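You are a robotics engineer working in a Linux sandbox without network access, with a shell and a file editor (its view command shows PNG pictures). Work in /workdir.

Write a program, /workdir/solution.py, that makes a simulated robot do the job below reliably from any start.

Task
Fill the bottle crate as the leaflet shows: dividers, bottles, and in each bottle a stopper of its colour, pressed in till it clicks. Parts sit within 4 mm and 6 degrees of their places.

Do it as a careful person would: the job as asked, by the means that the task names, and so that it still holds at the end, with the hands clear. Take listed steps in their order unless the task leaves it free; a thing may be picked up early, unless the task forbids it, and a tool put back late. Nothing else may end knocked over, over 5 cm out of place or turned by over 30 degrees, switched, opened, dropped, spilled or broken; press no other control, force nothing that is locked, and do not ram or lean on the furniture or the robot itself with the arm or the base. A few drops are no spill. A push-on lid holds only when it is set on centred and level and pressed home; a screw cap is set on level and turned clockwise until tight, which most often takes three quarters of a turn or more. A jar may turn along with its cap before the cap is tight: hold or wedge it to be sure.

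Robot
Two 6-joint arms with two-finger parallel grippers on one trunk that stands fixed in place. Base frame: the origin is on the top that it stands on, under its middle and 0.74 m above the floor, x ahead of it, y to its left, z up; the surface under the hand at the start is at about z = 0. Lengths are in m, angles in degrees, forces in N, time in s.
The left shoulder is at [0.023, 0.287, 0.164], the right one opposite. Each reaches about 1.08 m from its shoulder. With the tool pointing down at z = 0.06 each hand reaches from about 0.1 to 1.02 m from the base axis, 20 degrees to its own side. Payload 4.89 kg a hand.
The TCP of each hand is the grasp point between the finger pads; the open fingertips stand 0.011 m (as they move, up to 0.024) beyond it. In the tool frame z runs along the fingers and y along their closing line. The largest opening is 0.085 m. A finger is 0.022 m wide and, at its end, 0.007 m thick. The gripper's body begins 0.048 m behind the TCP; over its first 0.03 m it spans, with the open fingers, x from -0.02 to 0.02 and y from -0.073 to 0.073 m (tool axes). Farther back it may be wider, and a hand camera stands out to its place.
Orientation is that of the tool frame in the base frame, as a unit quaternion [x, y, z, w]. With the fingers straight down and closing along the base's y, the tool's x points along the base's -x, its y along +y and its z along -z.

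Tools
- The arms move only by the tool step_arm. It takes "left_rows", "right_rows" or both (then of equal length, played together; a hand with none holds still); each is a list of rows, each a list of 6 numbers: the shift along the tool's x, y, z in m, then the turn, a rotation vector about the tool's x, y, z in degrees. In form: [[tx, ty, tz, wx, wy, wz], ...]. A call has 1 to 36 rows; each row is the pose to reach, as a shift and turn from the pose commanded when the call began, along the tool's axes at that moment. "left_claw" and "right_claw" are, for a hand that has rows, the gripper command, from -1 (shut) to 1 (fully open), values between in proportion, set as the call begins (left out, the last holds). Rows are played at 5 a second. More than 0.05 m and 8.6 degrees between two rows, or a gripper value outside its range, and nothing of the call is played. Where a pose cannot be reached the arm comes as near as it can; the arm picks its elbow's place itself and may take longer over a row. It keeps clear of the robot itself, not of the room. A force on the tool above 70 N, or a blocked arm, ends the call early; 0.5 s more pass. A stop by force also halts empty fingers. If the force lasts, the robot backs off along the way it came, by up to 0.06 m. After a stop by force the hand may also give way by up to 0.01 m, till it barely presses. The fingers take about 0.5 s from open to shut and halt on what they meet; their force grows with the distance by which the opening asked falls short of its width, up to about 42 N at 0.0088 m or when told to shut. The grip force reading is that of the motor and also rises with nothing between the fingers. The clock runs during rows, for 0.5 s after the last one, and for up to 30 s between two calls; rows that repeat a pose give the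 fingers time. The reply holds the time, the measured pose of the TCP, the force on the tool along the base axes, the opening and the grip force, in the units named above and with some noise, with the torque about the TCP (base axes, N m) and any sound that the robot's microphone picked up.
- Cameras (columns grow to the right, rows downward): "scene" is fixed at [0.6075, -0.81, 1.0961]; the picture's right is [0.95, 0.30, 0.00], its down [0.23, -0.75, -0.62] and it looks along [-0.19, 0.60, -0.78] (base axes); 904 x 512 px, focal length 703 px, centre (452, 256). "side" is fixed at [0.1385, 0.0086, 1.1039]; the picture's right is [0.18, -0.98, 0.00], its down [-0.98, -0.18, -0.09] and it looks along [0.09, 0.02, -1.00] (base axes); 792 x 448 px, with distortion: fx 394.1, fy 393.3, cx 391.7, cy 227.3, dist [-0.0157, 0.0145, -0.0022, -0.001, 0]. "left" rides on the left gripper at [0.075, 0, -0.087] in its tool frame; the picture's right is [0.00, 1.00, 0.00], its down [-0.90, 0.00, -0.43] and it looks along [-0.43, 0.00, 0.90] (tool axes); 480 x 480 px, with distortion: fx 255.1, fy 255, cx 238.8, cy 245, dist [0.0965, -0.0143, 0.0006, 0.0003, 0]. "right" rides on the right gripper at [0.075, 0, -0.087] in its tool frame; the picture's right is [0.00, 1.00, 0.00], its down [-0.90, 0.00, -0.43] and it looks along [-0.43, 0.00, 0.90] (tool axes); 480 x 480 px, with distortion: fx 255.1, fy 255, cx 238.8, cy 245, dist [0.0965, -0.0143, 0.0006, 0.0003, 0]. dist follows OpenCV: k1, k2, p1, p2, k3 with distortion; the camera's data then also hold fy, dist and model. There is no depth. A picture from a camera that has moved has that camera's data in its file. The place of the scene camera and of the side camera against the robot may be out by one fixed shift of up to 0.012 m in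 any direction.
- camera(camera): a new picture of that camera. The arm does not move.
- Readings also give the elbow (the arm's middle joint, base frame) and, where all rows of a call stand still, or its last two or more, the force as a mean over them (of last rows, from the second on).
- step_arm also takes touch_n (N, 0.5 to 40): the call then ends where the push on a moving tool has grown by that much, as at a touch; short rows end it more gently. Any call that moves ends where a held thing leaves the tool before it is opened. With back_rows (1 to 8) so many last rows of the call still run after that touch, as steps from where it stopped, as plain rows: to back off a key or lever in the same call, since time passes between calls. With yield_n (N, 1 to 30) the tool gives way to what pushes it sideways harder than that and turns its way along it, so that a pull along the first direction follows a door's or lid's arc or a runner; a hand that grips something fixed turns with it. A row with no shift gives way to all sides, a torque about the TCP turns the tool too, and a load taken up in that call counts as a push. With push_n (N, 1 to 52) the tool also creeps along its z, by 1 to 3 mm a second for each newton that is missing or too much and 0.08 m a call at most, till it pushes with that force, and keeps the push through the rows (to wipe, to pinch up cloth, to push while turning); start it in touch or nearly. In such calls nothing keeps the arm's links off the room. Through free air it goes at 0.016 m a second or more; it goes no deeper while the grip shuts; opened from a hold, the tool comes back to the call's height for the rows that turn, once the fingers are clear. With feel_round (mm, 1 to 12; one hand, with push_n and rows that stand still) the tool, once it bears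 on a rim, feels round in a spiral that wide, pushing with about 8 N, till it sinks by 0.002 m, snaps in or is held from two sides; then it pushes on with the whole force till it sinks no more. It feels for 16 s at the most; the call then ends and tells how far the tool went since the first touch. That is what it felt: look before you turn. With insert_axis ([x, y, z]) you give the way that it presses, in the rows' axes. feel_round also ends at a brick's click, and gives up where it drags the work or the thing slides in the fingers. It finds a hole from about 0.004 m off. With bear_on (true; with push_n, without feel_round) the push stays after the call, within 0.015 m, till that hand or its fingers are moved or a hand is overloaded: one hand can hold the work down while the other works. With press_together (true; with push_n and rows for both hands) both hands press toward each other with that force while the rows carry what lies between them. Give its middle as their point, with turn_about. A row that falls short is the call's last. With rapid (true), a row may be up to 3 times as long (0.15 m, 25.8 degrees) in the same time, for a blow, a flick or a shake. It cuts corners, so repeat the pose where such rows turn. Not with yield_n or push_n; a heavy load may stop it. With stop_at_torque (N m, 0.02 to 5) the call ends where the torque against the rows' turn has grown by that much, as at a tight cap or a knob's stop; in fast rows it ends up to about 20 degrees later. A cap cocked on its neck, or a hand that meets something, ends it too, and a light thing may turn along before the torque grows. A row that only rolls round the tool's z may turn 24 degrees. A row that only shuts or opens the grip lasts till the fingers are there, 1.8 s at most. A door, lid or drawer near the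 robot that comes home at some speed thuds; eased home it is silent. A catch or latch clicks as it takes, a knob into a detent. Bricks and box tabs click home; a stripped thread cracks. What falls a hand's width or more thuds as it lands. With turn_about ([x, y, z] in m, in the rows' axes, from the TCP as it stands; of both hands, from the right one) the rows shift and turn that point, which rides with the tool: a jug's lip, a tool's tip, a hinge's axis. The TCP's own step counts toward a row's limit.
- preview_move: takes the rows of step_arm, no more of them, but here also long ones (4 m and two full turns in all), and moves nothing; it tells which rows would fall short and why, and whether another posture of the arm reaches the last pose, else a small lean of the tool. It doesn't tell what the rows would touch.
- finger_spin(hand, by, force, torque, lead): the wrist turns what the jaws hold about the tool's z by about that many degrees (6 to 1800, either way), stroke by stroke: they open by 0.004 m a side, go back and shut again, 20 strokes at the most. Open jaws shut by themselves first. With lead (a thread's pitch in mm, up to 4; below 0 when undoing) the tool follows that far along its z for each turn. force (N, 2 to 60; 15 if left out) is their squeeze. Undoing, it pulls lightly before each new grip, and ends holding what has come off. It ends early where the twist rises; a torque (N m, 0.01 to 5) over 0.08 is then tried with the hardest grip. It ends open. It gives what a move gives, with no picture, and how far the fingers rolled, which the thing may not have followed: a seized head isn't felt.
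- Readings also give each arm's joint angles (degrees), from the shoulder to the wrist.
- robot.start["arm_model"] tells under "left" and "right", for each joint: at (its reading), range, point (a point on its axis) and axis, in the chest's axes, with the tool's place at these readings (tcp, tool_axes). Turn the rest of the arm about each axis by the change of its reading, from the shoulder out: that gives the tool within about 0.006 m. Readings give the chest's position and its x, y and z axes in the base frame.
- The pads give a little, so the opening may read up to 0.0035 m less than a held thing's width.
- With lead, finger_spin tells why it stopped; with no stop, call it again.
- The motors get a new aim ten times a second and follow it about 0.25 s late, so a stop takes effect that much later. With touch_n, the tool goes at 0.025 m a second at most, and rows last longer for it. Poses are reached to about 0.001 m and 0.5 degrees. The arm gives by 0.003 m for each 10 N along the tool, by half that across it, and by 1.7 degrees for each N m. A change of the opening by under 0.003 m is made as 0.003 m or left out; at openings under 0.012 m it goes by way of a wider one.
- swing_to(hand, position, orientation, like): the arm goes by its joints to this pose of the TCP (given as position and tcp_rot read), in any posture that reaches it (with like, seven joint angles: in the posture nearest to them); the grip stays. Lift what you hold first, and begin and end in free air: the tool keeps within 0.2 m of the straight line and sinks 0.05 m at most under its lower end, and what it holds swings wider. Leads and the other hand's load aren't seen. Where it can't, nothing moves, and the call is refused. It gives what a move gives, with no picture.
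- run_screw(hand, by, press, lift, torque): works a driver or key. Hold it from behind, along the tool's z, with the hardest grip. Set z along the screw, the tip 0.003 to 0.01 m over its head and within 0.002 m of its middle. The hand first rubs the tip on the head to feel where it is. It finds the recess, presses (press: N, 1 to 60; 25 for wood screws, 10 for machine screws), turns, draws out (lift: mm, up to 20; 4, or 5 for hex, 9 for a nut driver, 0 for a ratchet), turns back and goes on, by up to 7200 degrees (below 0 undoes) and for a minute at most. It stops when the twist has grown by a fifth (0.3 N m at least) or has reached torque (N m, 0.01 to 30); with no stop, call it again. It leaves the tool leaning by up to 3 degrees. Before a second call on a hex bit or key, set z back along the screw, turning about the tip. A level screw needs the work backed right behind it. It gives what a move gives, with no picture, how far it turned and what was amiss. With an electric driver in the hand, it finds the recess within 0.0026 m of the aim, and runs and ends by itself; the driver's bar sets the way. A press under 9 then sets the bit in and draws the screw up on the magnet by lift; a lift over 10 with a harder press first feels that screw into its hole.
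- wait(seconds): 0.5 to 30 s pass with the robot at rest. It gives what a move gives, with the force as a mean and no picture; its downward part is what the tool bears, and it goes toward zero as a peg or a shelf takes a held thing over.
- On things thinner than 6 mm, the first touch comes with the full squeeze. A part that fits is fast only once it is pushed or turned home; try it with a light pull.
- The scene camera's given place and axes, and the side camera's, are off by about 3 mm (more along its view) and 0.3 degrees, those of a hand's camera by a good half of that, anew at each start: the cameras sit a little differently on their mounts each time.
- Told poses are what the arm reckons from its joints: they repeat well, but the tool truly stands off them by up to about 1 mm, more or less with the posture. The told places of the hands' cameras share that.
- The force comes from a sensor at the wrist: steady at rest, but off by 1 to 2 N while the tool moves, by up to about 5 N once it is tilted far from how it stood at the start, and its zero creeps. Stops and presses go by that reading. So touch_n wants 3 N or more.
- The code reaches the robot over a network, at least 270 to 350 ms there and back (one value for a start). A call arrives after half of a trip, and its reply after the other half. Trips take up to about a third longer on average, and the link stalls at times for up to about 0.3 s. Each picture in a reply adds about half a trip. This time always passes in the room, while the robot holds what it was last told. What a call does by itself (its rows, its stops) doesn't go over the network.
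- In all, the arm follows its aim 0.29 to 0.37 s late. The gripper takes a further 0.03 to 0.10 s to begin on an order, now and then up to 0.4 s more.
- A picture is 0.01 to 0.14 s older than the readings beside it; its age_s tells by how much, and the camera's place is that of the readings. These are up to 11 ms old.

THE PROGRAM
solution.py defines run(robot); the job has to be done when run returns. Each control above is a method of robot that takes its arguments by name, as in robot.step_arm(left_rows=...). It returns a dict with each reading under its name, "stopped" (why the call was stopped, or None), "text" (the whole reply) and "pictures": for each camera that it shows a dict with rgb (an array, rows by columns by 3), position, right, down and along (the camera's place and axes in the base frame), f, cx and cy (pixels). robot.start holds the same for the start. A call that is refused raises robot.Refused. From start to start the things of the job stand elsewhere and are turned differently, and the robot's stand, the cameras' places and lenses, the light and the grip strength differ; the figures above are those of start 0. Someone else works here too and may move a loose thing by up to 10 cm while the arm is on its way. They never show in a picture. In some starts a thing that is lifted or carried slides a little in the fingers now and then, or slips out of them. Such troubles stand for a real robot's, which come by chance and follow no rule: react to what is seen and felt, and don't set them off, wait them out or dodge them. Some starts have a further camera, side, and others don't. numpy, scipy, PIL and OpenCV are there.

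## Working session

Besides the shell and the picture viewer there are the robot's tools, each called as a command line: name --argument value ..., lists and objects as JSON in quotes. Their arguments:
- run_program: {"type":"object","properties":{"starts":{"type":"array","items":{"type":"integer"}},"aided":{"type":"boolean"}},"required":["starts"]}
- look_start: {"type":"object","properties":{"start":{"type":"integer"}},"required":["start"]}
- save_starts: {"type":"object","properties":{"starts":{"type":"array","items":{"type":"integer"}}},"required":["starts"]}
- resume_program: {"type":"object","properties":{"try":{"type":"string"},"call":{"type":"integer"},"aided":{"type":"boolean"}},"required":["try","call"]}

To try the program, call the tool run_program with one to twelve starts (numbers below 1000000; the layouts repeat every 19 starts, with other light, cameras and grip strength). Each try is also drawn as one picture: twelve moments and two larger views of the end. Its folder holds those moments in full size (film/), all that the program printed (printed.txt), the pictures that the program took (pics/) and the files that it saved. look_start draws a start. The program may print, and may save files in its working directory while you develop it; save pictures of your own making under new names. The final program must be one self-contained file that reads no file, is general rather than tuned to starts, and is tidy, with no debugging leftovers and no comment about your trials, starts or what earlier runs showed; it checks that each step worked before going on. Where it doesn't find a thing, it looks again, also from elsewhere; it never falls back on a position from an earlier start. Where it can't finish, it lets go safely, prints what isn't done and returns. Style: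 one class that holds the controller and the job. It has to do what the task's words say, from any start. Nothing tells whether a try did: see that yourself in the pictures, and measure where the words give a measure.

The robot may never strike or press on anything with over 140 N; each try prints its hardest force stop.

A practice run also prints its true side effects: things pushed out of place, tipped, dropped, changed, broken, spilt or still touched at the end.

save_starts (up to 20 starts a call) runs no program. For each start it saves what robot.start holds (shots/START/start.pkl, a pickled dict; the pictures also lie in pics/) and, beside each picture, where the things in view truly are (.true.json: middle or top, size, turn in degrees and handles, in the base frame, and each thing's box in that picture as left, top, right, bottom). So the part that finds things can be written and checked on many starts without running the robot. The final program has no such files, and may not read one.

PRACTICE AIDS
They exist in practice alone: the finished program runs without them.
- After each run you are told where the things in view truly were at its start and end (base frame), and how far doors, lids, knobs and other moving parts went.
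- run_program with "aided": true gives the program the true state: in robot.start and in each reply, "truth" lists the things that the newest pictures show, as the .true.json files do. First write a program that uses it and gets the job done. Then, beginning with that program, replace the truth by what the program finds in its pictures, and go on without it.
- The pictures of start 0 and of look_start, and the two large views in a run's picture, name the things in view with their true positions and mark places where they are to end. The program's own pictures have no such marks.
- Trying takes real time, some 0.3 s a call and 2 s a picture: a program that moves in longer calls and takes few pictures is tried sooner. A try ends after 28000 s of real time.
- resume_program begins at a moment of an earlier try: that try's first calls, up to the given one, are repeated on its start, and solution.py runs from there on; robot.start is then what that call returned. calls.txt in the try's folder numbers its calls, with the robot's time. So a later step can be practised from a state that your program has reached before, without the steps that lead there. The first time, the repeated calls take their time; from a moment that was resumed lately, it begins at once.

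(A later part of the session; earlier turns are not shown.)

View /workdir/runs/040_start58/film.png

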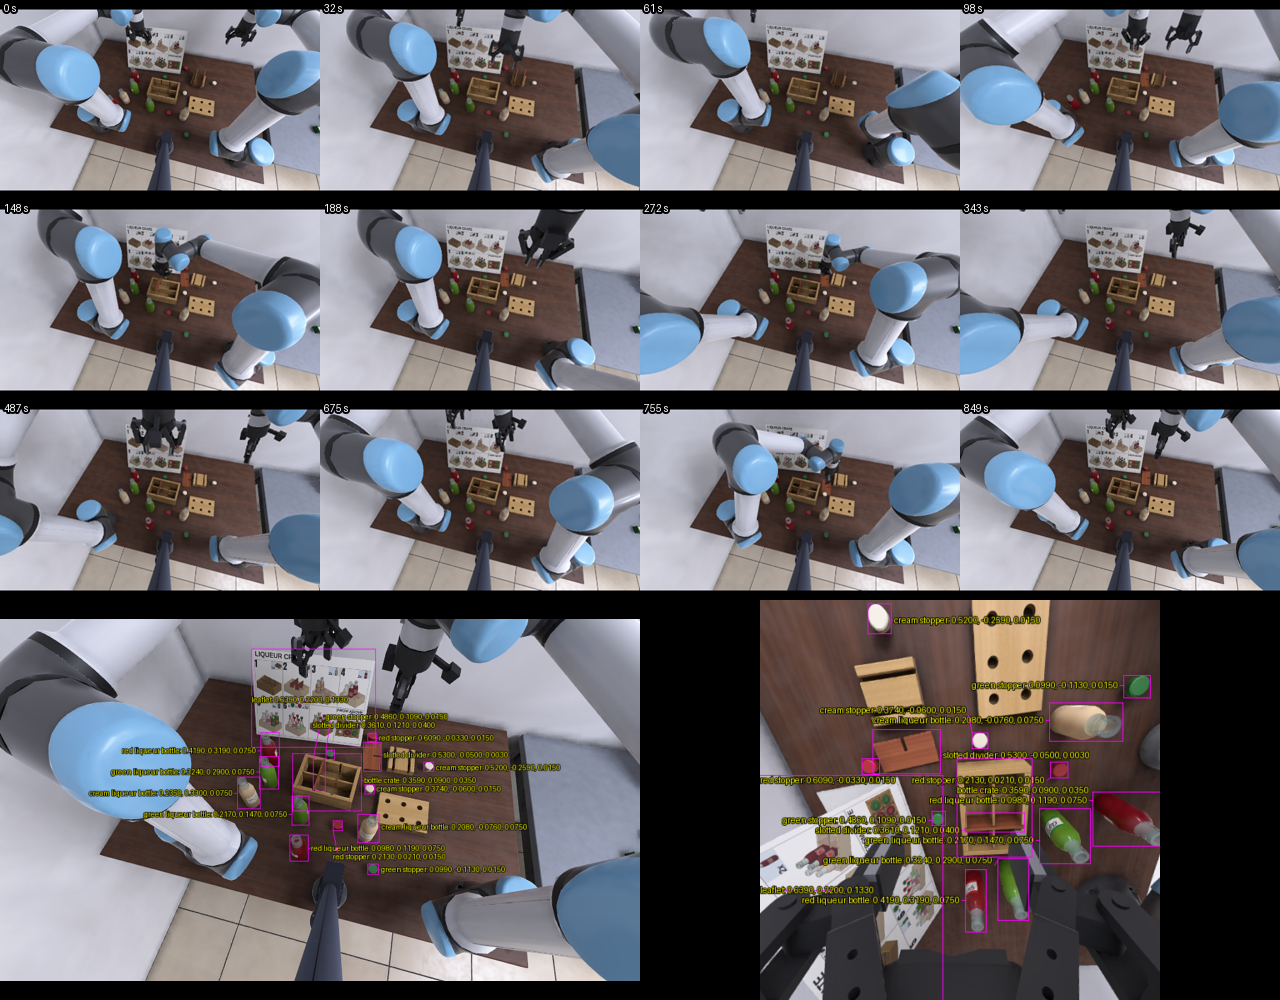

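```bash
cd /workdir && cat src/dev_common.py src/dev_real_only.py; grep -n "" runs/040_start58/log.txt | cut -c1-200 | sed -n 1,140p
```

```text
import pickle, time, traceback, builtins
LOG=open("log.txt","w")
def print(*a): LOG.write(" ".join(map(str,a))+"\n"); LOG.flush()
def r3(v,n=3): return np.round(np.array(v,float),n).tolist()
class Spy:
    """logs calls, keeps pictures"""
    def __init__(s,robot):
        s.r=robot; s.start=robot.start; s.Refused=robot.Refused; s.shots=[]; s.truth=robot.start.get('truth'); s.c=None; s.n=0; s.state=robot.start
    def step_arm(s,**k):
        r=s.r.step_arm(**k); s.n+=1; s.state=r
        h='left' if 'left_rows' in k else 'right'
        extra=[l for l in r['text'].split('\n') if not re.match(r'(t:|left|right|chest|truth)',l)]
        o={a:b for a,b in k.items() if 'rows' not in a}
        tgt=s.c.displaced(s.c.aim[h],np.array(k[h+'_rows'][-1])); m=s.c.pose(r[h+'_position']); m[:3,:3]=Rotation.from_quat(r[h+'_tcp_rot']).as_matrix()
        print(f"    #{s.n} t{r['t']} {h[0]} n{len(k[h+'_rows'])}",{a:round(b,2) for a,b in o.items()},r[h+'_position'],'e',r3(s.c.offset(tgt,m)*[1e3,1e3,1e3,1,1,1],1),'F',r[h+'_wrist_force'],'T',r[h+'_torque'],'w',r[h+'_gripper_width'],' | '.join(extra).replace(' hand): the force on the tool changed by as much as was asked; the commanded pose now lies on the row',') TOUCH')[:150])
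        return r
    def camera(s,camera):
        r=s.r.camera(camera=camera); s.n+=1; s.truth=r.get('truth'); c=s.c
        p=dict(r['pictures'][camera]); 
        p['rgb']=None
        L=c.held[camera]
        s.shots.append(dict(n=s.n,hand=camera,pic=p,truth=s.truth,tag=getattr(c,'tag',''),caller=[f.name for f in traceback.extract_stack()[-4:-1]],
            state={k:v for k,v in c.state.items() if k not in('pictures','truth','arm_model','text')},
            things=[(t.kind,t.colour,t.pose.copy(),t.serial) for t in c.things],flags={t.serial:(t.askew,t.measured,t.packed) for t in c.things},fallen=set(c.fallen),held=L and (L.thing.serial,L.grip.copy()),mount=c.mount[camera].copy()))
        print(f"    #{s.n} picture {len(s.shots)-1} {camera}")
        return r
    def preview_move(s,**k):
        r=s.r.preview_move(**k); s.n+=1
        if 'short' in r['text']: print('    PREVIEW',r['text'][:20],r['text'][r['text'].find('('):][:150])
        return r
    def __getattr__(s,k): return getattr(s.r,k)
def add(s,kind,colour,P):
    x=s.new_thing(kind,colour); x.pose=P; s.things.append(x); return x
class Logged:
    add=add
    def complete(s,seat):
        s.tag=f"{seat.kind} {seat.colour} {r3(seat.pose[:2,3])}"; print("STEP",s.tag,"cpu %.0f"%time.process_time()); ok=super().complete(seat); print("RESULT",s.tag,ok); return ok
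    def pick(s,o,spots): print('  pick',o.hand,o.part.kind,r3(o.part.pose[:2,3]),'lean %.0f cost %.2f'%(180-s.tilt_of(o.track[-1]),o.cost)); return super().pick(o,spots)
    def insert(s,*a): print('  insert'); return super().insert(*a)
    def put_down(s,*a): print('  put_down'); return super().put_down(*a)
    def advance(s,seat):
        try: return super().advance(seat)
        except (RuntimeError,s.robot.Refused): raise
        except Exception: print('CRASH',traceback.format_exc()); raise
    def drag(s,p): print('  drag',p.kind,r3(p.pose[:3,3])); return super().drag(p)
    def press_home(s,*a): print('  press'); return super().press_home(*a)
def drive(robot,cls):
    spy=Spy(robot); c=cls(spy); spy.c=c
    try: c.run(); print('END t',c.state['t'],'cpu %.0f'%time.process_time())
    except Exception: print('CRASH',traceback.format_exc())
    if getattr(robot,'fake',0)!=1: pickle.dump(dict(shots=spy.shots,start=dict(robot.start)),open('shots.pkl','wb'))
    return c
class Real(Logged,CrateFiller):
    def true_of(s,thing,far=0.04):
        T=s.robot.truth or []
        C=[t for t in T if t['name'].split()[-1]==thing.kind and thing.colour in(None,t['name'].split()[0])]
        d=[s.apply(thing.pose,[0,0,t['size'][2]/2])-t['centre'] for t in C]
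        if not d: return None,None
        i=int(np.argmin([np.linalg.norm(v) for v in d]))
        return (C[i],d[i]) if np.linalg.norm(d[i])<far*(2 if thing.kind=='leaflet' else 1) else (None,None)
    def err(s,thing):
        t,d=s.true_of(thing)
        if t is None: return 'notruth'
        e=f"err {r3(d*1e3,1)} tilt {s.tilt_of(thing.pose):.1f}/{t['tilt']}"
        if thing.kind in('crate','divider'): e+=f" dyaw {(s.yaw_of(thing.pose)-t['yaw']+90)%180-90:.1f}"
        return e
    def study(s,view):
        before=list(s.things); super().study(view)
        nm=lambda x:f"{x.colour or ''} {x.kind}#{x.serial} {r3(x.pose[:2,3])}"
        for x in before:
            if x not in s.things: print('      gone',nm(x),s.err(x))
        for x in s.things:
            if x not in before: print('      new',nm(x),'askew'*x.askew,s.err(x),'GHOST' if s.robot.truth and s.true_of(x)[0] is None else '')
            elif x.askew: print('      askew',nm(x),len(x.clues),s.err(x))
    def fit(s,view,*a):
        r=super().fit(view,*a); view.shares=getattr(view,'shares',[])+[round(float(r),2)]; return r
    def measure(s,thing,view):
        b=thing.pose.copy(); view.shares=[]; ok=super().measure(thing,view)
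        print(f"  measure {thing.kind}#{thing.serial} {ok} share {max(view.shares,default=-1):.2f} moved {r3((thing.pose-b)[:3,3]*1e3,1)}",s.err(thing)); return ok
    def measure_load(s,hand,view):
        L=s.held[hand]; b=L.grip.copy(); view.shares=[]; r=super().measure_load(hand,view)
        print(f"  measure_load {L.thing.kind} {view.shares} change {r3(s.offset(b,L.grip)*[1e3,1e3,1e3,1,1,1],1)}",s.err(L.thing)); return r
    def calibrate(s,view):
        super().calibrate(view); print('  calibrate',view.hand,'%.2f'%s.mount_trust[view.hand],r3(s.offset(s.told_mount[view.hand],s.mount[view.hand])*[1e3,1e3,1e3,1,1,1],1))
CLS=Real
def run(robot): return drive(robot,CLS)
1:STEP divider None [-0.031, 0.0] cpu 1
2:    #2 t2.7 l n7 {} [0.3676, 0.2838, 0.3864] e [0.4, -0.0, -0.1, -0.0, -0.1, -0.1] F [-0.6, -0.6, 0.2] T [0.07, -0.06, -0.04] w 0.0851 head pan, tilt: [13.5, 64.3]
3:    #3 picture 0 left
4:  calibrate left 0.98 [1.8, 0.6, -0.6, 0.0, -0.0, 0.0]
5:      new red bottle#0 [0.178, 0.381]  err [0.2, -0.6, 0.0] tilt 0.0/0 
6:      new red bottle#2 [0.419, 0.318]  err [-0.3, -1.0, -0.0] tilt 0.0/0 
7:      new green bottle#4 [0.218, 0.148]  err [0.6, 0.6, -0.0] tilt 0.0/0 
8:      new green bottle#5 [0.324, 0.288]  err [0.3, -1.6, 0.0] tilt 0.0/0 
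9:      new  crate#16 [0.36, 0.091]  notruth GHOST
10:      new cream bottle#31 [0.236, 0.33]  err [1.1, 0.3, 0.0] tilt 0.0/0 
11:      new cream stopper#42 [0.384, -0.06]  err [-0.6, -0.7, 0.0] tilt 0.0/0 
12:      new red stopper#45 [0.213, 0.019]  err [-0.3, -2.1, 0.0] tilt 0.0/0 
13:    #5 t7.8 r n9 {} [0.3677, -0.2845, 0.3866] e [0.4, -0.5, -0.3, 0.0, -0.3, 0.0] F [0.4, -0.5, 0.1] T [0.11, 0.05, -0.04] w 0.0851 head pan, tilt: [13.5, 64.3]
14:    #6 picture 1 right
15:  calibrate right 0.98 [1.7, -1.7, -2.2, 0.0, 0.0, -0.1]
16:      new  divider#56 [0.52, -0.167]  err [1.4, 0.6, -0.0] tilt 0.0/0 dyaw -1.4 
17:      new  divider#57 [0.585, -0.113]  notruth GHOST
18:      new cream bottle#62 [0.209, -0.077]  err [0.7, -0.8, -0.0] tilt 0.0/0 
19:      new  block#64 [0.314, -0.186]  err [0.2, -1.0, 0.0] tilt 0.0/0 
20:      new cream stopper#85 [0.522, -0.26]  err [1.7, -0.8, 0.0] tilt 0.0/0 
21:      new green stopper#88 [0.1, -0.116]  err [1.2, -2.8, -0.0] tilt 0.0/0 
22:      new green stopper#89 [0.487, 0.108]  err [1.5, -0.7, 0.0] tilt 0.0/0 
23:    #8 t14.8 r n12 {'right_claw': 1.0} [0.4602, -0.4502, 0.3698] e [0.0, -0.3, 0.2, 0.1, -0.1, 0.0] F [-0.5, 0.7, -0.6] T [-0.12, -0.08, 0.01] w 0.0851 head pan, tilt: [13.5, 64.3]
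24:    #9 picture 2 right
25:    #11 t20.0 l n12 {'left_claw': 1.0} [0.5898, 0.2997, 0.37] e [-0.2, -0.3, -0.1, 0.1, -0.1, 0.2] F [-0.8, 0.3, 0.2] T [-0.05, -0.11, -0.01] w 0.0851 head pan, tilt: [13.5, 64.3]
26:    #12 picture 3 left
27:      new  leaflet#149 [0.63, 0.226]  err [-5.5, 8.4, -0.5] tilt 0.0/0 
28:    #14 t27.1 r n22 {'right_claw': 1.0} [0.59, -0.1495, 0.3698] e [0.4, 0.2, 0.3, 0.1, 0.2, 0.1] F [1.3, -1.3, 0.0] T [0.17, 0.18, 0.05] w 0.0851 head pan, tilt: [13.5, 64.3]
29:    #15 picture 4 right
30:      gone  divider#57 [0.585, -0.113] notruth
31:      new  rack#167 [0.524, -0.139]  err [2.5, 0.6, 0.0] tilt 0.0/0 
32:      new red stopper#178 [0.611, -0.031]  err [2.3, 2.4, -0.0] tilt 0.0/0 
33:    #17 t32.4 r n12 {'right_claw': 1.0} [0.3296, 0.0, 0.3697] e [0.3, -0.0, 0.4, -0.2, 0.0, 0.2] F [0.9, -0.3, -0.3] T [0.09, 0.13, -0.02] w 0.0851 head pan, tilt: [13.5, 64.3]
34:    #18 picture 5 right
35:    #21 t40.5 l n20 {} [0.0198, 0.2225, 0.6609] e [0.2, 0.5, -0.0, -0.1, 0.1, 0.1] F [-0.8, 0.1, 0.0] T [-0.02, -0.12, -0.01] w 0.0851 head pan, tilt: [13.5, 64.3]
36:    #23 t44.5 r n14 {'right_claw': 1.0} [0.1996, 0.45, 0.3702] e [0.2, -0.4, -0.1, -0.1, -0.1, 0.1] F [1.2, -1.8, 0.1] T [0.25, 0.17, 0.03] w 0.0851 head pan, tilt: [13.5, 64.3]
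37:    #24 picture 6 right
38:    #26 t54.0 r n33 {'right_claw': 1.0} [0.33, -0.6002, 0.3704] e [0.1, -0.2, -0.4, -0.1, -0.2, -0.2] F [0.9, -0.4, -0.3] T [0.1, 0.14, -0.03] w 0.0851 head pan, tilt: [13.5, 64.3]
39:    #27 picture 7 right
40:    #29 t60.6 l n20 {'left_claw': 1.0} [0.5896, 0.4506, 0.3692] e [0.4, -0.2, 1.0, 0.3, -0.1, -0.1] F [-0.7, -0.2, 0.2] T [0.02, -0.11, -0.01] w 0.0851 head pan, tilt: [13.5, 64.3]
41:    #30 picture 8 left
42:    #32 t65.6 r n12 {'right_claw': 1.0} [0.5901, -0.4497, 0.3698] e [0.2, 0.2, 0.3, 0.1, 0.0, 0.1] F [1.4, -0.8, 0.2] T [0.09, 0.19, 0.06] w 0.0851 head pan, tilt: [13.5, 64.3]
43:    #33 picture 9 right
44:      new  divider#282 [0.524, -0.113]  err [1.2, -0.9, 0.0] tilt 0.0/0 dyaw -0.1 
45:    #35 t73.6 l n18 {'left_claw': -0.48} [0.5489, -0.1159, 0.1481] e [-0.1, 0.8, -0.1, 0.2, -0.0, -0.1] F [-0.4, 0.1, 0.5] T [-0.04, -0.04, 0.0] w 0.0224 head pan, tilt: [13.5, 64.3]
46:  pick left divider [0.524, -0.113] lean 0 cost 0.83
47:    #36 picture 10 left
48:  measure divider#282 True share 0.92 moved [0.4, -0.2, 0.0] err [1.2, 0.3, 0.0] tilt 0.0/0 dyaw 0.1
49:    #37 t76.3 l n2 {} [0.5497, -0.1143, 0.1272] e [0.6, 0.4, -0.2, 0.1, -0.0, -0.1] F [-0.1, 0.5, 0.6] T [-0.08, -0.01, 0.0] w 0.0224 head pan, tilt: [13.5, 64.3]
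50:    #38 t79.2 l n10 {'touch_n': 5} [0.5484, -0.1133, 0.0774] e [-0.2, -0.1, 0.6, 0.1, -0.0, -0.1] F [-0.2, -0.1, 0.1] T [0.0, -0.02, 0.0] w 0.0224 head pan, tilt: [13.5, 64.3]
51:    #39 t81.2 l n3 {'left_claw': -1.0} [0.5484, -0.1134, 0.0776] e [-0.2, -0.0, 0.4, 0.1, -0.0, -0.1] F [-0.3, -0.1, 0.7] T [-0.06, -0.02, -0.02] w 0.0061 head pan, tilt: [13.5, 64.3]
52:    #40 t82.9 l n4 {} [0.5488, -0.1135, 0.1113] e [0.2, 0.0, 0.7, 0.1, -0.0, -0.1] F [0.0, 0.1, -0.3] T [-0.02, -0.02, -0.01] w 0.0061 head pan, tilt: [13.5, 64.3]
53:  insert
54:    #42 t85.8 l n17 {} [0.5173, -0.0425, 0.1844] e [142.5, 179.4, -18.4, -0.2, 0.3, 4.0] F [-0.4, 0.0, 0.2] T [0.01, -0.05, -0.01] w 0.0 head pan, tilt: [13.5, 64.3] | stopped in row 8 (left hand):
55:Trying again: the divider slipped out of the fingers.
56:    #43 t87.5 l n3 {'left_claw': -0.67} [0.5172, -0.0425, 0.1842] e [-0.1, 0.0, 0.2, -0.0, -0.1, -0.0] F [-0.5, -0.1, -0.2] T [0.01, -0.07, -0.02] w 0.0141 head pan, tilt: [13.5, 64.3]
57:    #46 t94.7 l n8 {} [0.4181, 0.0592, 0.3808] e [0.3, -0.5, 0.4, 0.0, -0.1, 0.3] F [-0.3, 0.2, 0.0] T [-0.02, -0.03, -0.01] w 0.0141 head pan, tilt: [13.5, 64.3]
58:    #48 t98.4 r n12 {'right_claw': 1.0} [0.4598, -0.1501, 0.3703] e [0.3, -0.1, -0.2, 0.2, -0.2, 0.0] F [0.3, -0.4, 0.2] T [0.1, 0.02, -0.04] w 0.0851 head pan, tilt: [13.5, 64.3]
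59:    #49 picture 11 right
60:      new  divider#333 [0.519, -0.078] askew err [-0.2, -5.0, 21.4] tilt 87.4/87 dyaw 74.5 
61:    #52 t103.9 r n7 {} [0.357, -0.2016, 0.5456] e [0.7, -0.1, -0.2, 0.0, -0.3, 0.2] F [-0.1, 0.1, -0.4] T [-0.01, -0.01, -0.02] w 0.0851 head pan, tilt: [13.5, 64.3]
62:    #54 t109.9 l n24 {'left_claw': 1.0} [0.5316, 0.0129, 0.3762] e [-0.3, 0.5, 0.1, -0.0, 0.0, 0.1] F [-0.5, 0.1, 0.1] T [-0.04, -0.06, 0.01] w 0.0851 head pan, tilt: [13.5, 64.3]
63:    #55 t113.3 l n12 {'left_claw': 1.0} [0.591, -0.0002, 0.3696] e [-0.3, -1.0, 0.3, -0.2, 0.1, 0.1] F [-0.7, -0.1, 0.4] T [-0.01, -0.06, 0.01] w 0.0851 head pan, tilt: [13.5, 64.3]
64:    #56 picture 12 left
65:      askew  divider#333 [0.521, -0.072] 2 err [2.4, 0.9, 0.2] tilt 87.3/87 dyaw -13.6
66:    #58 t119.5 l n12 {'left_claw': 1.0} [0.5903, 0.0003, 0.37] e [-0.3, 0.3, -0.1, 0.1, 0.2, 0.1] F [-0.3, -0.7, 0.5] T [0.08, -0.04, -0.04] w 0.0851 head pan, tilt: [13.5, 64.3]
67:    #59 picture 13 left
68:      askew  divider#333 [0.521, -0.072] 3 err [2.5, 1.6, 0.0] tilt 90.0/87 dyaw 89.5
69:    #61 t125.6 l n7 {} [0.5568, 0.1481, 0.5284] e [-0.7, -0.3, 0.1, 0.1, 0.4, 0.2] F [-0.2, 0.5, 0.0] T [-0.06, -0.02, -0.01] w 0.0851 head pan, tilt: [13.5, 64.3]
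70:    #63 t129.2 r n12 {'right_claw': -0.48} [0.4933, -0.1647, 0.1483] e [-0.2, 0.5, -0.3, 0.0, -0.0, -0.2] F [0.3, -0.5, 0.4] T [0.07, 0.05, 0.01] w 0.022 head pan, tilt: [13.5, 64.3]
71:  pick right divider [0.518, -0.167] lean 0 cost 0.72
72:    #64 picture 14 right
73:      askew  divider#333 [0.52, -0.073] 4 err [1.8, 0.7, -1.0] tilt 88.8/87 dyaw -16.4
74:  measure divider#56 True share 0.91 moved [0.4, -0.6, 0.0] err [0.9, -0.5, -0.0] tilt 0.0/0 dyaw 0.1
75:    #65 t134.3 r n2 {} [0.4952, -0.1658, 0.1277] e [-0.1, 0.5, -0.7, 0.0, 0.0, 0.2] F [0.1, 0.2, 0.1] T [-0.03, 0.01, 0.01] w 0.022 head pan, tilt: [13.5, 64.3]
76:    #66 t137.3 r n10 {'touch_n': 5} [0.4951, -0.1664, 0.0783] e [-0.2, 0.4, -0.3, 0.1, -0.0, 0.2] F [-0.4, 0.2, 0.3] T [-0.03, -0.05, 0.01] w 0.022 head pan, tilt: [13.5, 64.3]
77:    #67 t139.0 r n3 {'right_claw': -1.0} [0.495, -0.1662, 0.0782] e [-0.1, 0.6, -0.2, 0.0, 0.0, 0.2] F [-0.4, 0.0, 0.3] T [0.01, -0.05, 0.02] w 0.0061 head pan, tilt: [13.5, 64.3]
78:    #68 t140.8 r n4 {} [0.4947, -0.1661, 0.112] e [0.2, 0.7, -0.0, 0.1, 0.1, 0.2] F [-0.4, -0.5, 0.1] T [0.07, -0.05, -0.02] w 0.0061 head pan, tilt: [13.5, 64.3]
79:  insert
80:    #70 t147.7 r n28 {} [0.3922, 0.1129, 0.1675] e [-0.1, -0.5, -0.2, 0.3, -0.0, 0.1] F [0.0, -0.3, 0.1] T [0.06, -0.01, 0.0] w 0.0061 head pan, tilt: [13.5, 64.3]
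81:    #71 t149.2 r n3 {} [0.3732, 0.1362, 0.1665] e [-0.2, -0.4, -0.5, 0.0, 0.2, 0.2] F [-0.1, -0.2, 0.2] T [0.04, -0.04, -0.01] w 0.0061 head pan, tilt: [13.5, 64.3]
82:    #72 picture 15 right
83:      gone  divider#333 [0.52, -0.073] err [1.8, 0.7, -1.0] tilt 88.8/87 dyaw -16.4
84:  measure crate#16 True share 0.89 moved [0.7, -1.1, 0.0] err [2.5, 0.1, -0.0] tilt 0.0/0 dyaw 0.0
85:  measure_load divider [0.89, 0.88, 0.89, 0.74] change [-0.3, 0.0, -0.1, 0.1, 0.2, 0.2] err [2.1, -0.4, 0.2] tilt 0.1/0 dyaw -0.2
86:    #73 t157.3 r n4 {} [0.3925, 0.1217, 0.1487] e [0.2, -0.6, -0.9, -0.0, -0.1, 0.1] F [-0.3, -0.9, 0.0] T [0.13, -0.04, -0.01] w 0.0061 head pan, tilt: [13.5, 64.3]
87:    #74 t165.4 r n36 {'touch_n': 4} [0.3886, 0.1213, 0.1269] e [0.6, -0.9, -0.9, -0.2, -0.1, 0.2] F [-0.1, -0.3, -0.1] T [0.05, -0.03, 0.01] w 0.0061 head pan, tilt: [13.5, 64.3]
88:    #75 t166.6 r n1 {'touch_n': 4} [0.3885, 0.1215, 0.1259] e [0.5, -1.1, -0.8, -0.2, -0.1, 0.2] F [-0.4, -0.4, 0.0] T [0.04, -0.06, 0.0] w 0.0061 head pan, tilt: [13.5, 64.3]
89:    #76 t170.7 r n16 {'touch_n': 20} [0.3883, 0.121, 0.0797] e [0.3, -0.6, -0.6, -0.2, -0.1, 0.2] F [-0.2, -0.5, 0.0] T [0.08, -0.02, 0.0] w 0.0061 head pan, tilt: [13.5, 64.3]
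90:    #77 t173.5 r n11 {'touch_n': 5} [0.3887, 0.1214, 0.0744] e [0.7, -1.0, -5.3, -0.0, -0.1, 0.2] F [0.0, -0.1, 0.6] T [-0.01, -0.01, 0.0] w 0.0061 head pan, tilt: [13.5, 64.3] | stopped in row 10 
91:    #78 t175.3 r n3 {'right_claw': -0.48} [0.3887, 0.1214, 0.0744] e [0.0, -0.0, -0.0, -0.1, 0.0, -0.0] F [0.1, 0.0, 0.0] T [-0.01, 0.02, 0.0] w 0.022 head pan, tilt: [13.5, 64.3]
92:    #79 t177.3 r n5 {} [0.3881, 0.121, 0.1441] e [-0.5, 0.5, 0.3, -0.0, 0.0, 0.0] F [-0.2, -0.3, 0.0] T [0.05, -0.03, -0.02] w 0.022 head pan, tilt: [13.5, 64.3]
93:    #80 picture 16 right
94:  measure divider#56 True share 0.95 moved [4.6, 0.1, 0.0] err [4.1, -0.8, -0.0] tilt 0.0/0 dyaw -0.2
95:RESULT divider None [-0.031, 0.0] True
96:STEP divider None [0.031, 0.0] cpu 39
97:    #83 t187.6 r n14 {} [0.2082, -0.0835, 0.5451] e [-0.3, 1.6, 0.3, 0.1, -0.0, -0.1] F [0.0, -0.1, 0.1] T [0.02, 0.02, -0.02] w 0.022 head pan, tilt: [13.5, 64.3]
98:    #85 t191.5 l n13 {'left_claw': 1.0} [0.4583, -0.3005, 0.371] e [1.3, 1.4, -0.6, -0.2, 0.2, -0.2] F [-0.1, -0.3, 1.0] T [0.08, 0.0, -0.02] w 0.0851 head pan, tilt: [13.5, 64.3]
99:    #86 picture 17 left
100:      new  divider#453 [0.52, -0.087] askew err [-0.2, -14.2, 22.8] tilt 86.6/87 dyaw 56.5 
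101:    #88 t197.5 l n12 {'left_claw': 1.0} [0.5888, -0.0003, 0.3699] e [1.1, -0.3, 0.5, 0.2, 0.4, 0.3] F [-0.3, -0.5, 1.3] T [0.06, -0.09, -0.03] w 0.0851 head pan, tilt: [13.5, 64.3]
102:    #89 picture 18 left
103:      askew  divider#453 [0.521, -0.072] 2 err [2.6, 1.1, 0.0] tilt 87.8/87 dyaw 17.4
104:    #92 t204.0 l n10 {} [0.6103, 0.2856, 0.5275] e [-0.6, -0.7, 1.0, 0.0, 0.4, 0.5] F [-0.6, 0.2, -0.2] T [-0.02, -0.09, -0.01] w 0.0851 head pan, tilt: [13.5, 64.3]
105:    #94 t208.7 r n17 {'right_claw': 1.0} [0.4596, -0.0002, 0.3702] e [0.4, 0.3, -0.1, 0.1, 0.0, -0.1] F [-0.7, 0.2, -0.2] T [-0.01, -0.12, 0.01] w 0.0851 head pan, tilt: [13.5, 64.3]
106:    #95 picture 19 right
107:      askew  divider#453 [0.521, -0.072] 3 err [2.8, 0.9, 0.4] tilt 87.9/87 dyaw -1.4
108:    #98 t218.7 l n13 {} [0.1718, 0.2528, 0.6625] e [-1.1, 1.1, -1.6, -0.1, 0.3, 0.2] F [-0.6, 0.5, 0.3] T [-0.05, -0.09, 0.0] w 0.0851 head pan, tilt: [13.5, 64.3]
109:    #100 t222.7 r n14 {'right_claw': 0.08} [0.1938, 0.3745, 0.211] e [-0.8, 1.1, -0.0, -0.0, 0.3, -0.3] F [0.8, -0.3, 0.0] T [0.09, 0.11, -0.02] w 0.046 head pan, tilt: [13.5, 64.3]
110:  pick right bottle [0.179, 0.383] lean 15 cost 1.65
111:    #101 picture 20 right
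112:      askew  divider#453 [0.521, -0.072] 3 err [2.8, 0.9, 0.4] tilt 87.9/87 dyaw -1.4
113:  measure bottle#0 True share 0.90 moved [0.3, 0.4, 0.0] err [3.2, 0.2, 0.0] tilt 0.0/0
114:    #102 t224.9 r n2 {} [0.1911, 0.3758, 0.1923] e [-1.0, 1.5, -0.1, 0.2, 0.2, 0.0] F [0.7, -0.5, 0.9] T [0.08, 0.08, 0.0] w 0.046 head pan, tilt: [13.5, 64.3]
115:    #103 t227.8 r n10 {'touch_n': 5} [0.1828, 0.3818, 0.1478] e [-0.0, 1.2, 0.2, 0.2, 0.2, 0.0] F [0.5, -0.3, 0.5] T [0.06, 0.06, -0.01] w 0.046 head pan, tilt: [13.5, 64.3]
116:    #104 t229.6 r n3 {'right_claw': -1.0} [0.1828, 0.3817, 0.1483] e [-0.1, 1.3, -0.3, 0.3, 0.2, -0.0] F [0.7, -0.3, 1.3] T [0.09, 0.04, -0.01] w 0.0283 head pan, tilt: [13.5, 64.3]
117:    #105 t230.9 r n2 {} [0.1822, 0.3815, 0.168] e [-0.5, 1.7, 0.1, 0.2, 0.2, 0.0] F [0.6, -0.7, -3.6] T [0.12, 0.08, -0.04] w 0.0283 head pan, tilt: [13.5, 64.3]
118:  put_down
119:    #107 t248.4 r n36 {} [0.4501, 0.0132, 0.5335] e [0.5, 0.9, -0.3, -0.1, -0.1, -0.4] F [0.8, -0.1, -3.7] T [0.02, 0.14, 0.01] w 0.0264 head pan, tilt: [13.5, 64.3]
120:    #108 t254.7 r n27 {} [0.1007, 0.1188, 0.1876] e [0.1, 1.1, 0.4, 0.4, 0.0, 0.0] F [0.3, -0.3, -3.3] T [0.08, 0.02, -0.02] w 0.0264 head pan, tilt: [13.5, 64.3]
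121:    #109 picture 21 right
122:      askew  divider#453 [0.521, -0.072] 3 err [2.8, 0.9, 0.4] tilt 87.9/87 dyaw -1.4
123:  measure_load bottle [0.7, 0.71, 0.7, 0.48] change [0.7, 2.4, -1.7, 0.1, 0.8, -0.0] err [2.5, 0.1, 0.5] tilt 0.7/1
124:    #110 t257.4 r n1 {} [0.1035, 0.1185, 0.1741] e [-0.5, 1.1, 0.7, 0.0, -0.0, 0.1] F [0.2, -0.1, -3.2] T [0.03, 0.0, -0.01] w 0.0264 head pan, tilt: [13.5, 64.3]
125:    #111 t261.2 r n16 {'touch_n': 4} [0.1036, 0.1187, 0.1507] e [-2.5, 0.8, -6.6, 0.1, -0.0, 0.0] F [0.7, 0.2, -2.8] T [0.07, 0.08, -0.01] w 0.0264 head pan, tilt: [13.5, 64.3] | stopped in row 15
126:    #112 t262.9 r n3 {'right_claw': -0.14} [0.1037, 0.1187, 0.1507] e [0.1, -0.0, -0.0, -0.0, 0.0, -0.0] F [0.4, 0.1, 0.5] T [0.01, 0.05, -0.01] w 0.0369 head pan, tilt: [13.5, 64.3]
127:    #113 t264.7 r n3 {'right_claw': 0.08} [0.1037, 0.1187, 0.1507] e [0.1, -0.0, -0.0, -0.1, -0.0, -0.5] F [0.5, 0.2, 0.7] T [-0.01, 0.05, 0.0] w 0.046 head pan, tilt: [13.5, 64.3]
128:    #114 t266.6 r n4 {} [0.1211, 0.1154, 0.213] e [0.4, 0.4, 0.2, -0.1, -0.0, -0.5] F [0.0, 0.1, 0.0] T [0.01, 0.0, -0.03] w 0.046 head pan, tilt: [13.5, 64.3]
129:    #115 picture 22 right
130:      askew  divider#453 [0.521, -0.072] 3 err [2.8, 0.9, 0.4] tilt 87.9/87 dyaw -1.4
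131:  measure bottle#0 True share 0.80 moved [0.7, -0.5, 0.0] err [2.7, 0.5, 0.0] tilt 0.0/0
132:  drag divider [0.521, -0.072, 0.004]
133:    #117 t272.2 r n18 {'right_claw': -1.0} [0.5128, -0.0238, 0.0752] e [-0.2, -2.0, -0.9, -0.1, 0.0, -0.0] F [0.1, 0.1, 0.3] T [-0.01, 0.02, 0.0] w 0.0 head pan, tilt: [13.5, 64.3]
134:    #118 t278.2 r n23 {'touch_n': 3} [0.5126, -0.0241, 0.0323] e [-0.1, -1.7, -2.5, -0.1, 0.0, -0.0] F [-0.2, 0.2, 0.7] T [-0.04, -0.03, 0.0] w 0.0 head pan, tilt: [13.5, 64.3] | stopped in row 23
135:    #119 t283.4 r n20 {'push_n': 4} [0.466, -0.0416, 0.0303] e [0.5, 0.1, 2.0, 0.1, 0.1, -0.1] F [1.5, 1.5, 3.3] T [-0.08, -0.04, -0.01] w 0.0 head pan, tilt: [13.5, 64.3]
136:    #120 t285.3 r n4 {'right_claw': 0.18} [0.465, -0.0417, 0.0892] e [-0.2, 0.8, 3.1, 0.1, 0.1, -0.1] F [0.1, 0.3, 0.0] T [-0.04, 0.01, -0.02] w 0.0507 head pan, tilt: [13.5, 64.3]
137:    #121 picture 23 right
138:      askew  divider#453 [0.483, -0.083] 4 err [2.9, -0.5, 2.0] tilt 89.4/90 dyaw 13.4
139:Trying again: no divider can be reached.
140:    #122 t291.6 r n3 {'right_claw': 0.52} [0.4649, -0.0417, 0.0889] e [-0.1, 0.1, 0.3, 0.0, -0.0, -0.0] F [-0.2, 0.4, 0.0] T [-0.07, -0.03, -0.02] w 0.0644 head pan, tilt: [13.5, 64.3]
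```

```bash
cd /workdir && cat data.py; sed -n 250,282p src/50_job.py; cat src/dev_drag_tail.py src/dev_dropdiv_tail.py; ls *.py
```

```text
import pickle,glob,re,numpy as np,cv2
def runs():
    out={}
    for f in sorted(glob.glob('runs/00[57]_start*/shots.pkl')):
        out[int(re.search(r'start(\d+)',f).group(1))]=f
    return dict(sorted(out.items()))
def load(s): return pickle.load(open(runs()[s],'rb'))
def alltruth(d):
    T={}
    for r in [d['start']]+d['shots']:
        for t in r['truth']:
            if not any(u['name']==t['name'] and np.linalg.norm(np.subtract(u['centre'],t['centre']))<.01 for u in T.values()): T[len(T)]=t
    return list(T.values())
def bgr(p): return np.ascontiguousarray(p['rgb'][...,::-1])
from types import SimpleNamespace
def filler(d,cls=None):
    import core
    c=(cls or core.CrateFiller)(SimpleNamespace(start=d['start']))
    for h in c.HANDS:
        v=c.view_from(h,c.joints(h),c.measured(h)); v.rgb=d['start']['pictures'][h]['rgb']; c.calibrate(v)
    return c
def mkview(c,sh):
    c.state=sh['state']; h=sh['hand']; p=sh['pic']
    v=c.view_from(h,c.joints(h),c.lens_pose(p)@np.linalg.inv(c.told_mount[h])); v.rgb=p['rgb']; return v
PAL={'table':(50,50,70),'divider':(0,110,255),'wood':(255,120,0),'paper':(150,150,150),'red':(0,0,255),'green':(0,220,0),'cream':(255,255,255)}
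def classimg(v):
    im=np.zeros(v.rgb.shape,np.float32)
    for k,col in PAL.items():
        m=v.maps[k][...,None]; im=im*(1-m)+m*np.array(col)
    im[~v.free]*=0.3
    return np.uint8(im)
def compare(c,T):
    """matches things with truth: returns list of (name, err mm, tilt pair), missing, ghosts"""
    out=[];miss=[];used=[]
    for t in T:
        w=t['name'].split(); kind=w[-1]; col=w[0] if kind in('bottle','stopper') else None
        C=[x for x in c.known(kind,col) if x not in used]
        d=[np.array(t['centre'])-c.apply(x.pose,[0,0,t['size'][2]/2]) for x in C]
        n=[np.linalg.norm(v) for v in d]
        if C and min(n)<(0.08 if kind=='leaflet' else 0.03):
            i=int(np.argmin(n)); x=C[i]; used.append(x)
            out.append((kind,col,np.round(-d[i]*1e3,1),round(float((c.yaw_of(x.pose)-t['yaw']+90)%180-90),1),int(round(c.tilt_of(x.pose))),t['tilt'],x))
        else: miss.append((t['name'],t['centre'][:2]))
    return out,miss,[(x.kind,x.colour,np.round(x.pose[:2,3],2).tolist(),int(c.tilt_of(x.pose))) for x in c.things if x not in used]
def overlay(c,v,things=None):
    im=np.ascontiguousarray(np.uint8(255*(v.rgb[...,::-1]/255)**0.8))
    for x in things or c.things:
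        for sh in c.shapes_of([x]):
            if np.max((sh-v.lens[:3,3])@v.lens[:3,2])>0:
                cv2.polylines(im,[cv2.convexHull(np.int32(np.clip(c.project(v,sh),-3000,3000)*16))],True,(255,255,0) if x.kind!='stopper' else (255,0,255),1,cv2.LINE_AA,4)
    return im
def job(path):
    """full-job recording with pictures attached"""
    d=pickle.load(open(path+'/shots.pkl','rb')); files=[f for f in sorted(glob.glob(path+'/pics/*.png')) if not f.split('/')[-1].startswith('000')]
    for sh,f in zip(d['shots'],files): sh['pic']['rgb']=cv2.imread(f)[...,::-1].copy(); sh['file']=f
    return d
def restore(c,sh):
    """puts the recorded map into a filler; returns the view"""
    c.things=[]
    for kind,col,P,serial in sh['things']: x=c.new_thing(kind,col); x.pose=P.copy(); x.serial=serial; c.things.append(x)
    c.held=dict.fromkeys(c.HANDS); h=sh['hand']
    v=mkview(c,sh)
    if sh['held']:
        x=[t for t in c.things if t.serial==sh['held'][0]][0]; c.held[h]=SimpleNamespace(thing=x,grip=sh['held'][1].copy(),width=c.opening(h)); x.pose=v.tool@c.held[h].grip
    for x in c.things:
        x.packed=x.kind in('divider','bottle','stopper') and x not in c.loads() and any(np.all(np.abs(np.linalg.solve(k.pose,x.pose)[:2,3])<c.CRATE[:2]/2) for k in c.known('crate'))
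    for k in c.known('crate'): c.crate_frame=k.pose
    c.classify(v); c.chart(v); return v
def zoom(im,centre,w,s):
    x,y=np.clip(np.int32(centre)-w//2,0,np.array(im.shape[1::-1])-w); return cv2.resize(im[y:y+w,x:x+w],None,fx=s,fy=s,interpolation=cv2.INTER_CUBIC),np.array([x,y])
        costs -= 20 * np.minimum(rooms.min(axis=2), 0.03).sum(axis=0)
        best = np.argsort(costs)[:4]
        return [self.pose(shift) for shift in shifts[best]], costs[best]

    def drag(self, part):
        """Draws a part that lies too close to something toward the open: a stopper in any pinch that
        there is room for, and otherwise the part under the shut fingertips."""
        ignore, middle = [part, *self.things_under(part)], self.middle_of(part)
        spheres = self.part_spheres(part)
        top = np.max(self.apply(part.pose, spheres[:, :3])[:, 2] + spheres[:, 3])
        contacts = [(0, top, 0, 3)]
        if part.kind == "stopper":
            low = self.bottom_of(part) + 0.008
            contacts += [(0.048, low, aside, 50 * abs(aside)) for aside in (-0.008, 0, 0.008)]
        options, (shifts, detours) = [], self.ways_out(part, ignore)
        for hand, (opening, height, aside, handicap) in itertools.product(self.HANDS, contacts):
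            poses = [self.tool_pose((*middle[:2], height), yaw, lean)
                     @ self.pose((aside, 0, -self.fingertip(0)))
                     for yaw in range(0, 360, 20) for lean in (-20, 0, 20)]
            tracks = np.array([[[self.raised(pose, 0.04), pose, shift @ pose] for pose in poses]
                               for shift in shifts])
            costs = [self.rate(hand, row, opening=opening, ignore=ignore) for row in tracks]
            costs = np.array(costs) + detours[:, None] + handicap
            options += [self.option(hand, tracks[way, index], costs[way, index], opening, ignore,
                                    shift=shifts[way]) for index, way in enumerate(costs.argmin(axis=0))]
        option = self.go_to_best(options)
        if option is None:
            return
        hand, touch = option.hand, option.track[1]
        if option.opening:
            self.feel(hand, touch, 0.003, 4)
            self.set_fingers(hand, 0)
            self.feel(hand, self.raised(option.shift @ self.aim[hand], 0.003), 0.004, 8)
class Drag(Real):
    def run(s):
        s.tag='drag'; s.survey()
        leaf=s.known('leaflet')[0]
        for k,colour in enumerate(s.COLUMNS):
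            try:
                st=min(s.known('stopper',colour),key=lambda t:np.linalg.norm(t.pose[:2,3]-leaf.pose[:2,3]))
                rest=s.resting_poses('stopper')[1]
                spots=[s.target(leaf.pose@s.pose((x,-0.093-d,0),yaw)@rest,0.04,cost=20*d) for x in np.arange(-0.18,0.19,0.04) for d in (0.03,0.035,0.04,0.05,0.06) for yaw in (0,45,90,135,180,225,270,315)[k::3]]
                spots=[t for t in spots if s.room_at(t.pose[None,:3,3],[leaf,st])[0]>0.03]
                o=s.go_to_best(s.grasps(st,spots)); s.pick(o,spots); s.put_down(o.hand)
                for rep in range(2):
                    t,_=s.true_of(st); print('BEFORE',t and (t['centre'],t['tilt']))
                    s.drag(st); s.forget(st); s.explore(s.all_found)
                    st=min(s.known('stopper',colour),key=lambda t:np.linalg.norm(t.pose[:2,3]-st.pose[:2,3]))
                    t,_=s.true_of(st); print('AFTER',t and (t['centre'],t['tilt']))
            except Exception: print('OOPS',traceback.format_exc())
CLS=Drag
class Drop(Real):
    due=None; armed=False
    def seats(s): return super().seats()[:2]
    def complete(s,seat):
        if not hasattr(s,'rng'): s.rng=np.random.default_rng(int(s.robot.start['pictures']['left']['rgb'].sum()))
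        s.armed=True; return super().complete(seat)
    def play(s,hand,poses,opening=None,**k):
        if s.held[hand] and s.armed and not k:
            if s.due is None: s.due=int(s.rng.integers(4,16))
            if s.due<len(poses):
                n,s.due,s.armed=s.due,None,False; L=s.held[hand]
                if n: super().play(hand,poses[:n])
                print('DROP',L.thing.kind,r3((s.aim[hand]@L.grip)[:3,3]))
                super().play(hand,poses[n:n+1],L.hold.width+.008); return super().play(hand,[s.aim[hand]]*3,0)
            s.due-=len(poses)
        return super().play(hand,poses,opening,**k)
CLS=Drop
anaprobe.py
base.py
cam.py
core.py
data.py
e1.py
e2.py
e3.py
e4.py
e5.py
e6.py
fake.py
gen.py
lay.py
mont.py
solution.py
solution_fk.py
sub.py
t_abs.py
t_askew.py
t_cls.py
t_col.py
t_dbg.py
t_div.py
t_feat.py
t_feat2.py
t_find.py
t_fit.py
t_gap.py
t_ghost.py
t_leaf.py
t_load.py
t_load2.py
t_mask.py
t_meas.py
t_meas2.py
t_one.py
t_pad.py
t_pad2.py
t_path.py
t_plot.py
t_prof.py
t_reach.py
t_rect.py
t_rel.py
t_s3.py
t_sh.py
t_share.py
t_side.py
t_slide.py
t_st.py
t_tip.py
t_tr.py
t_view.py
t_wall.py
t_wall2.py
```

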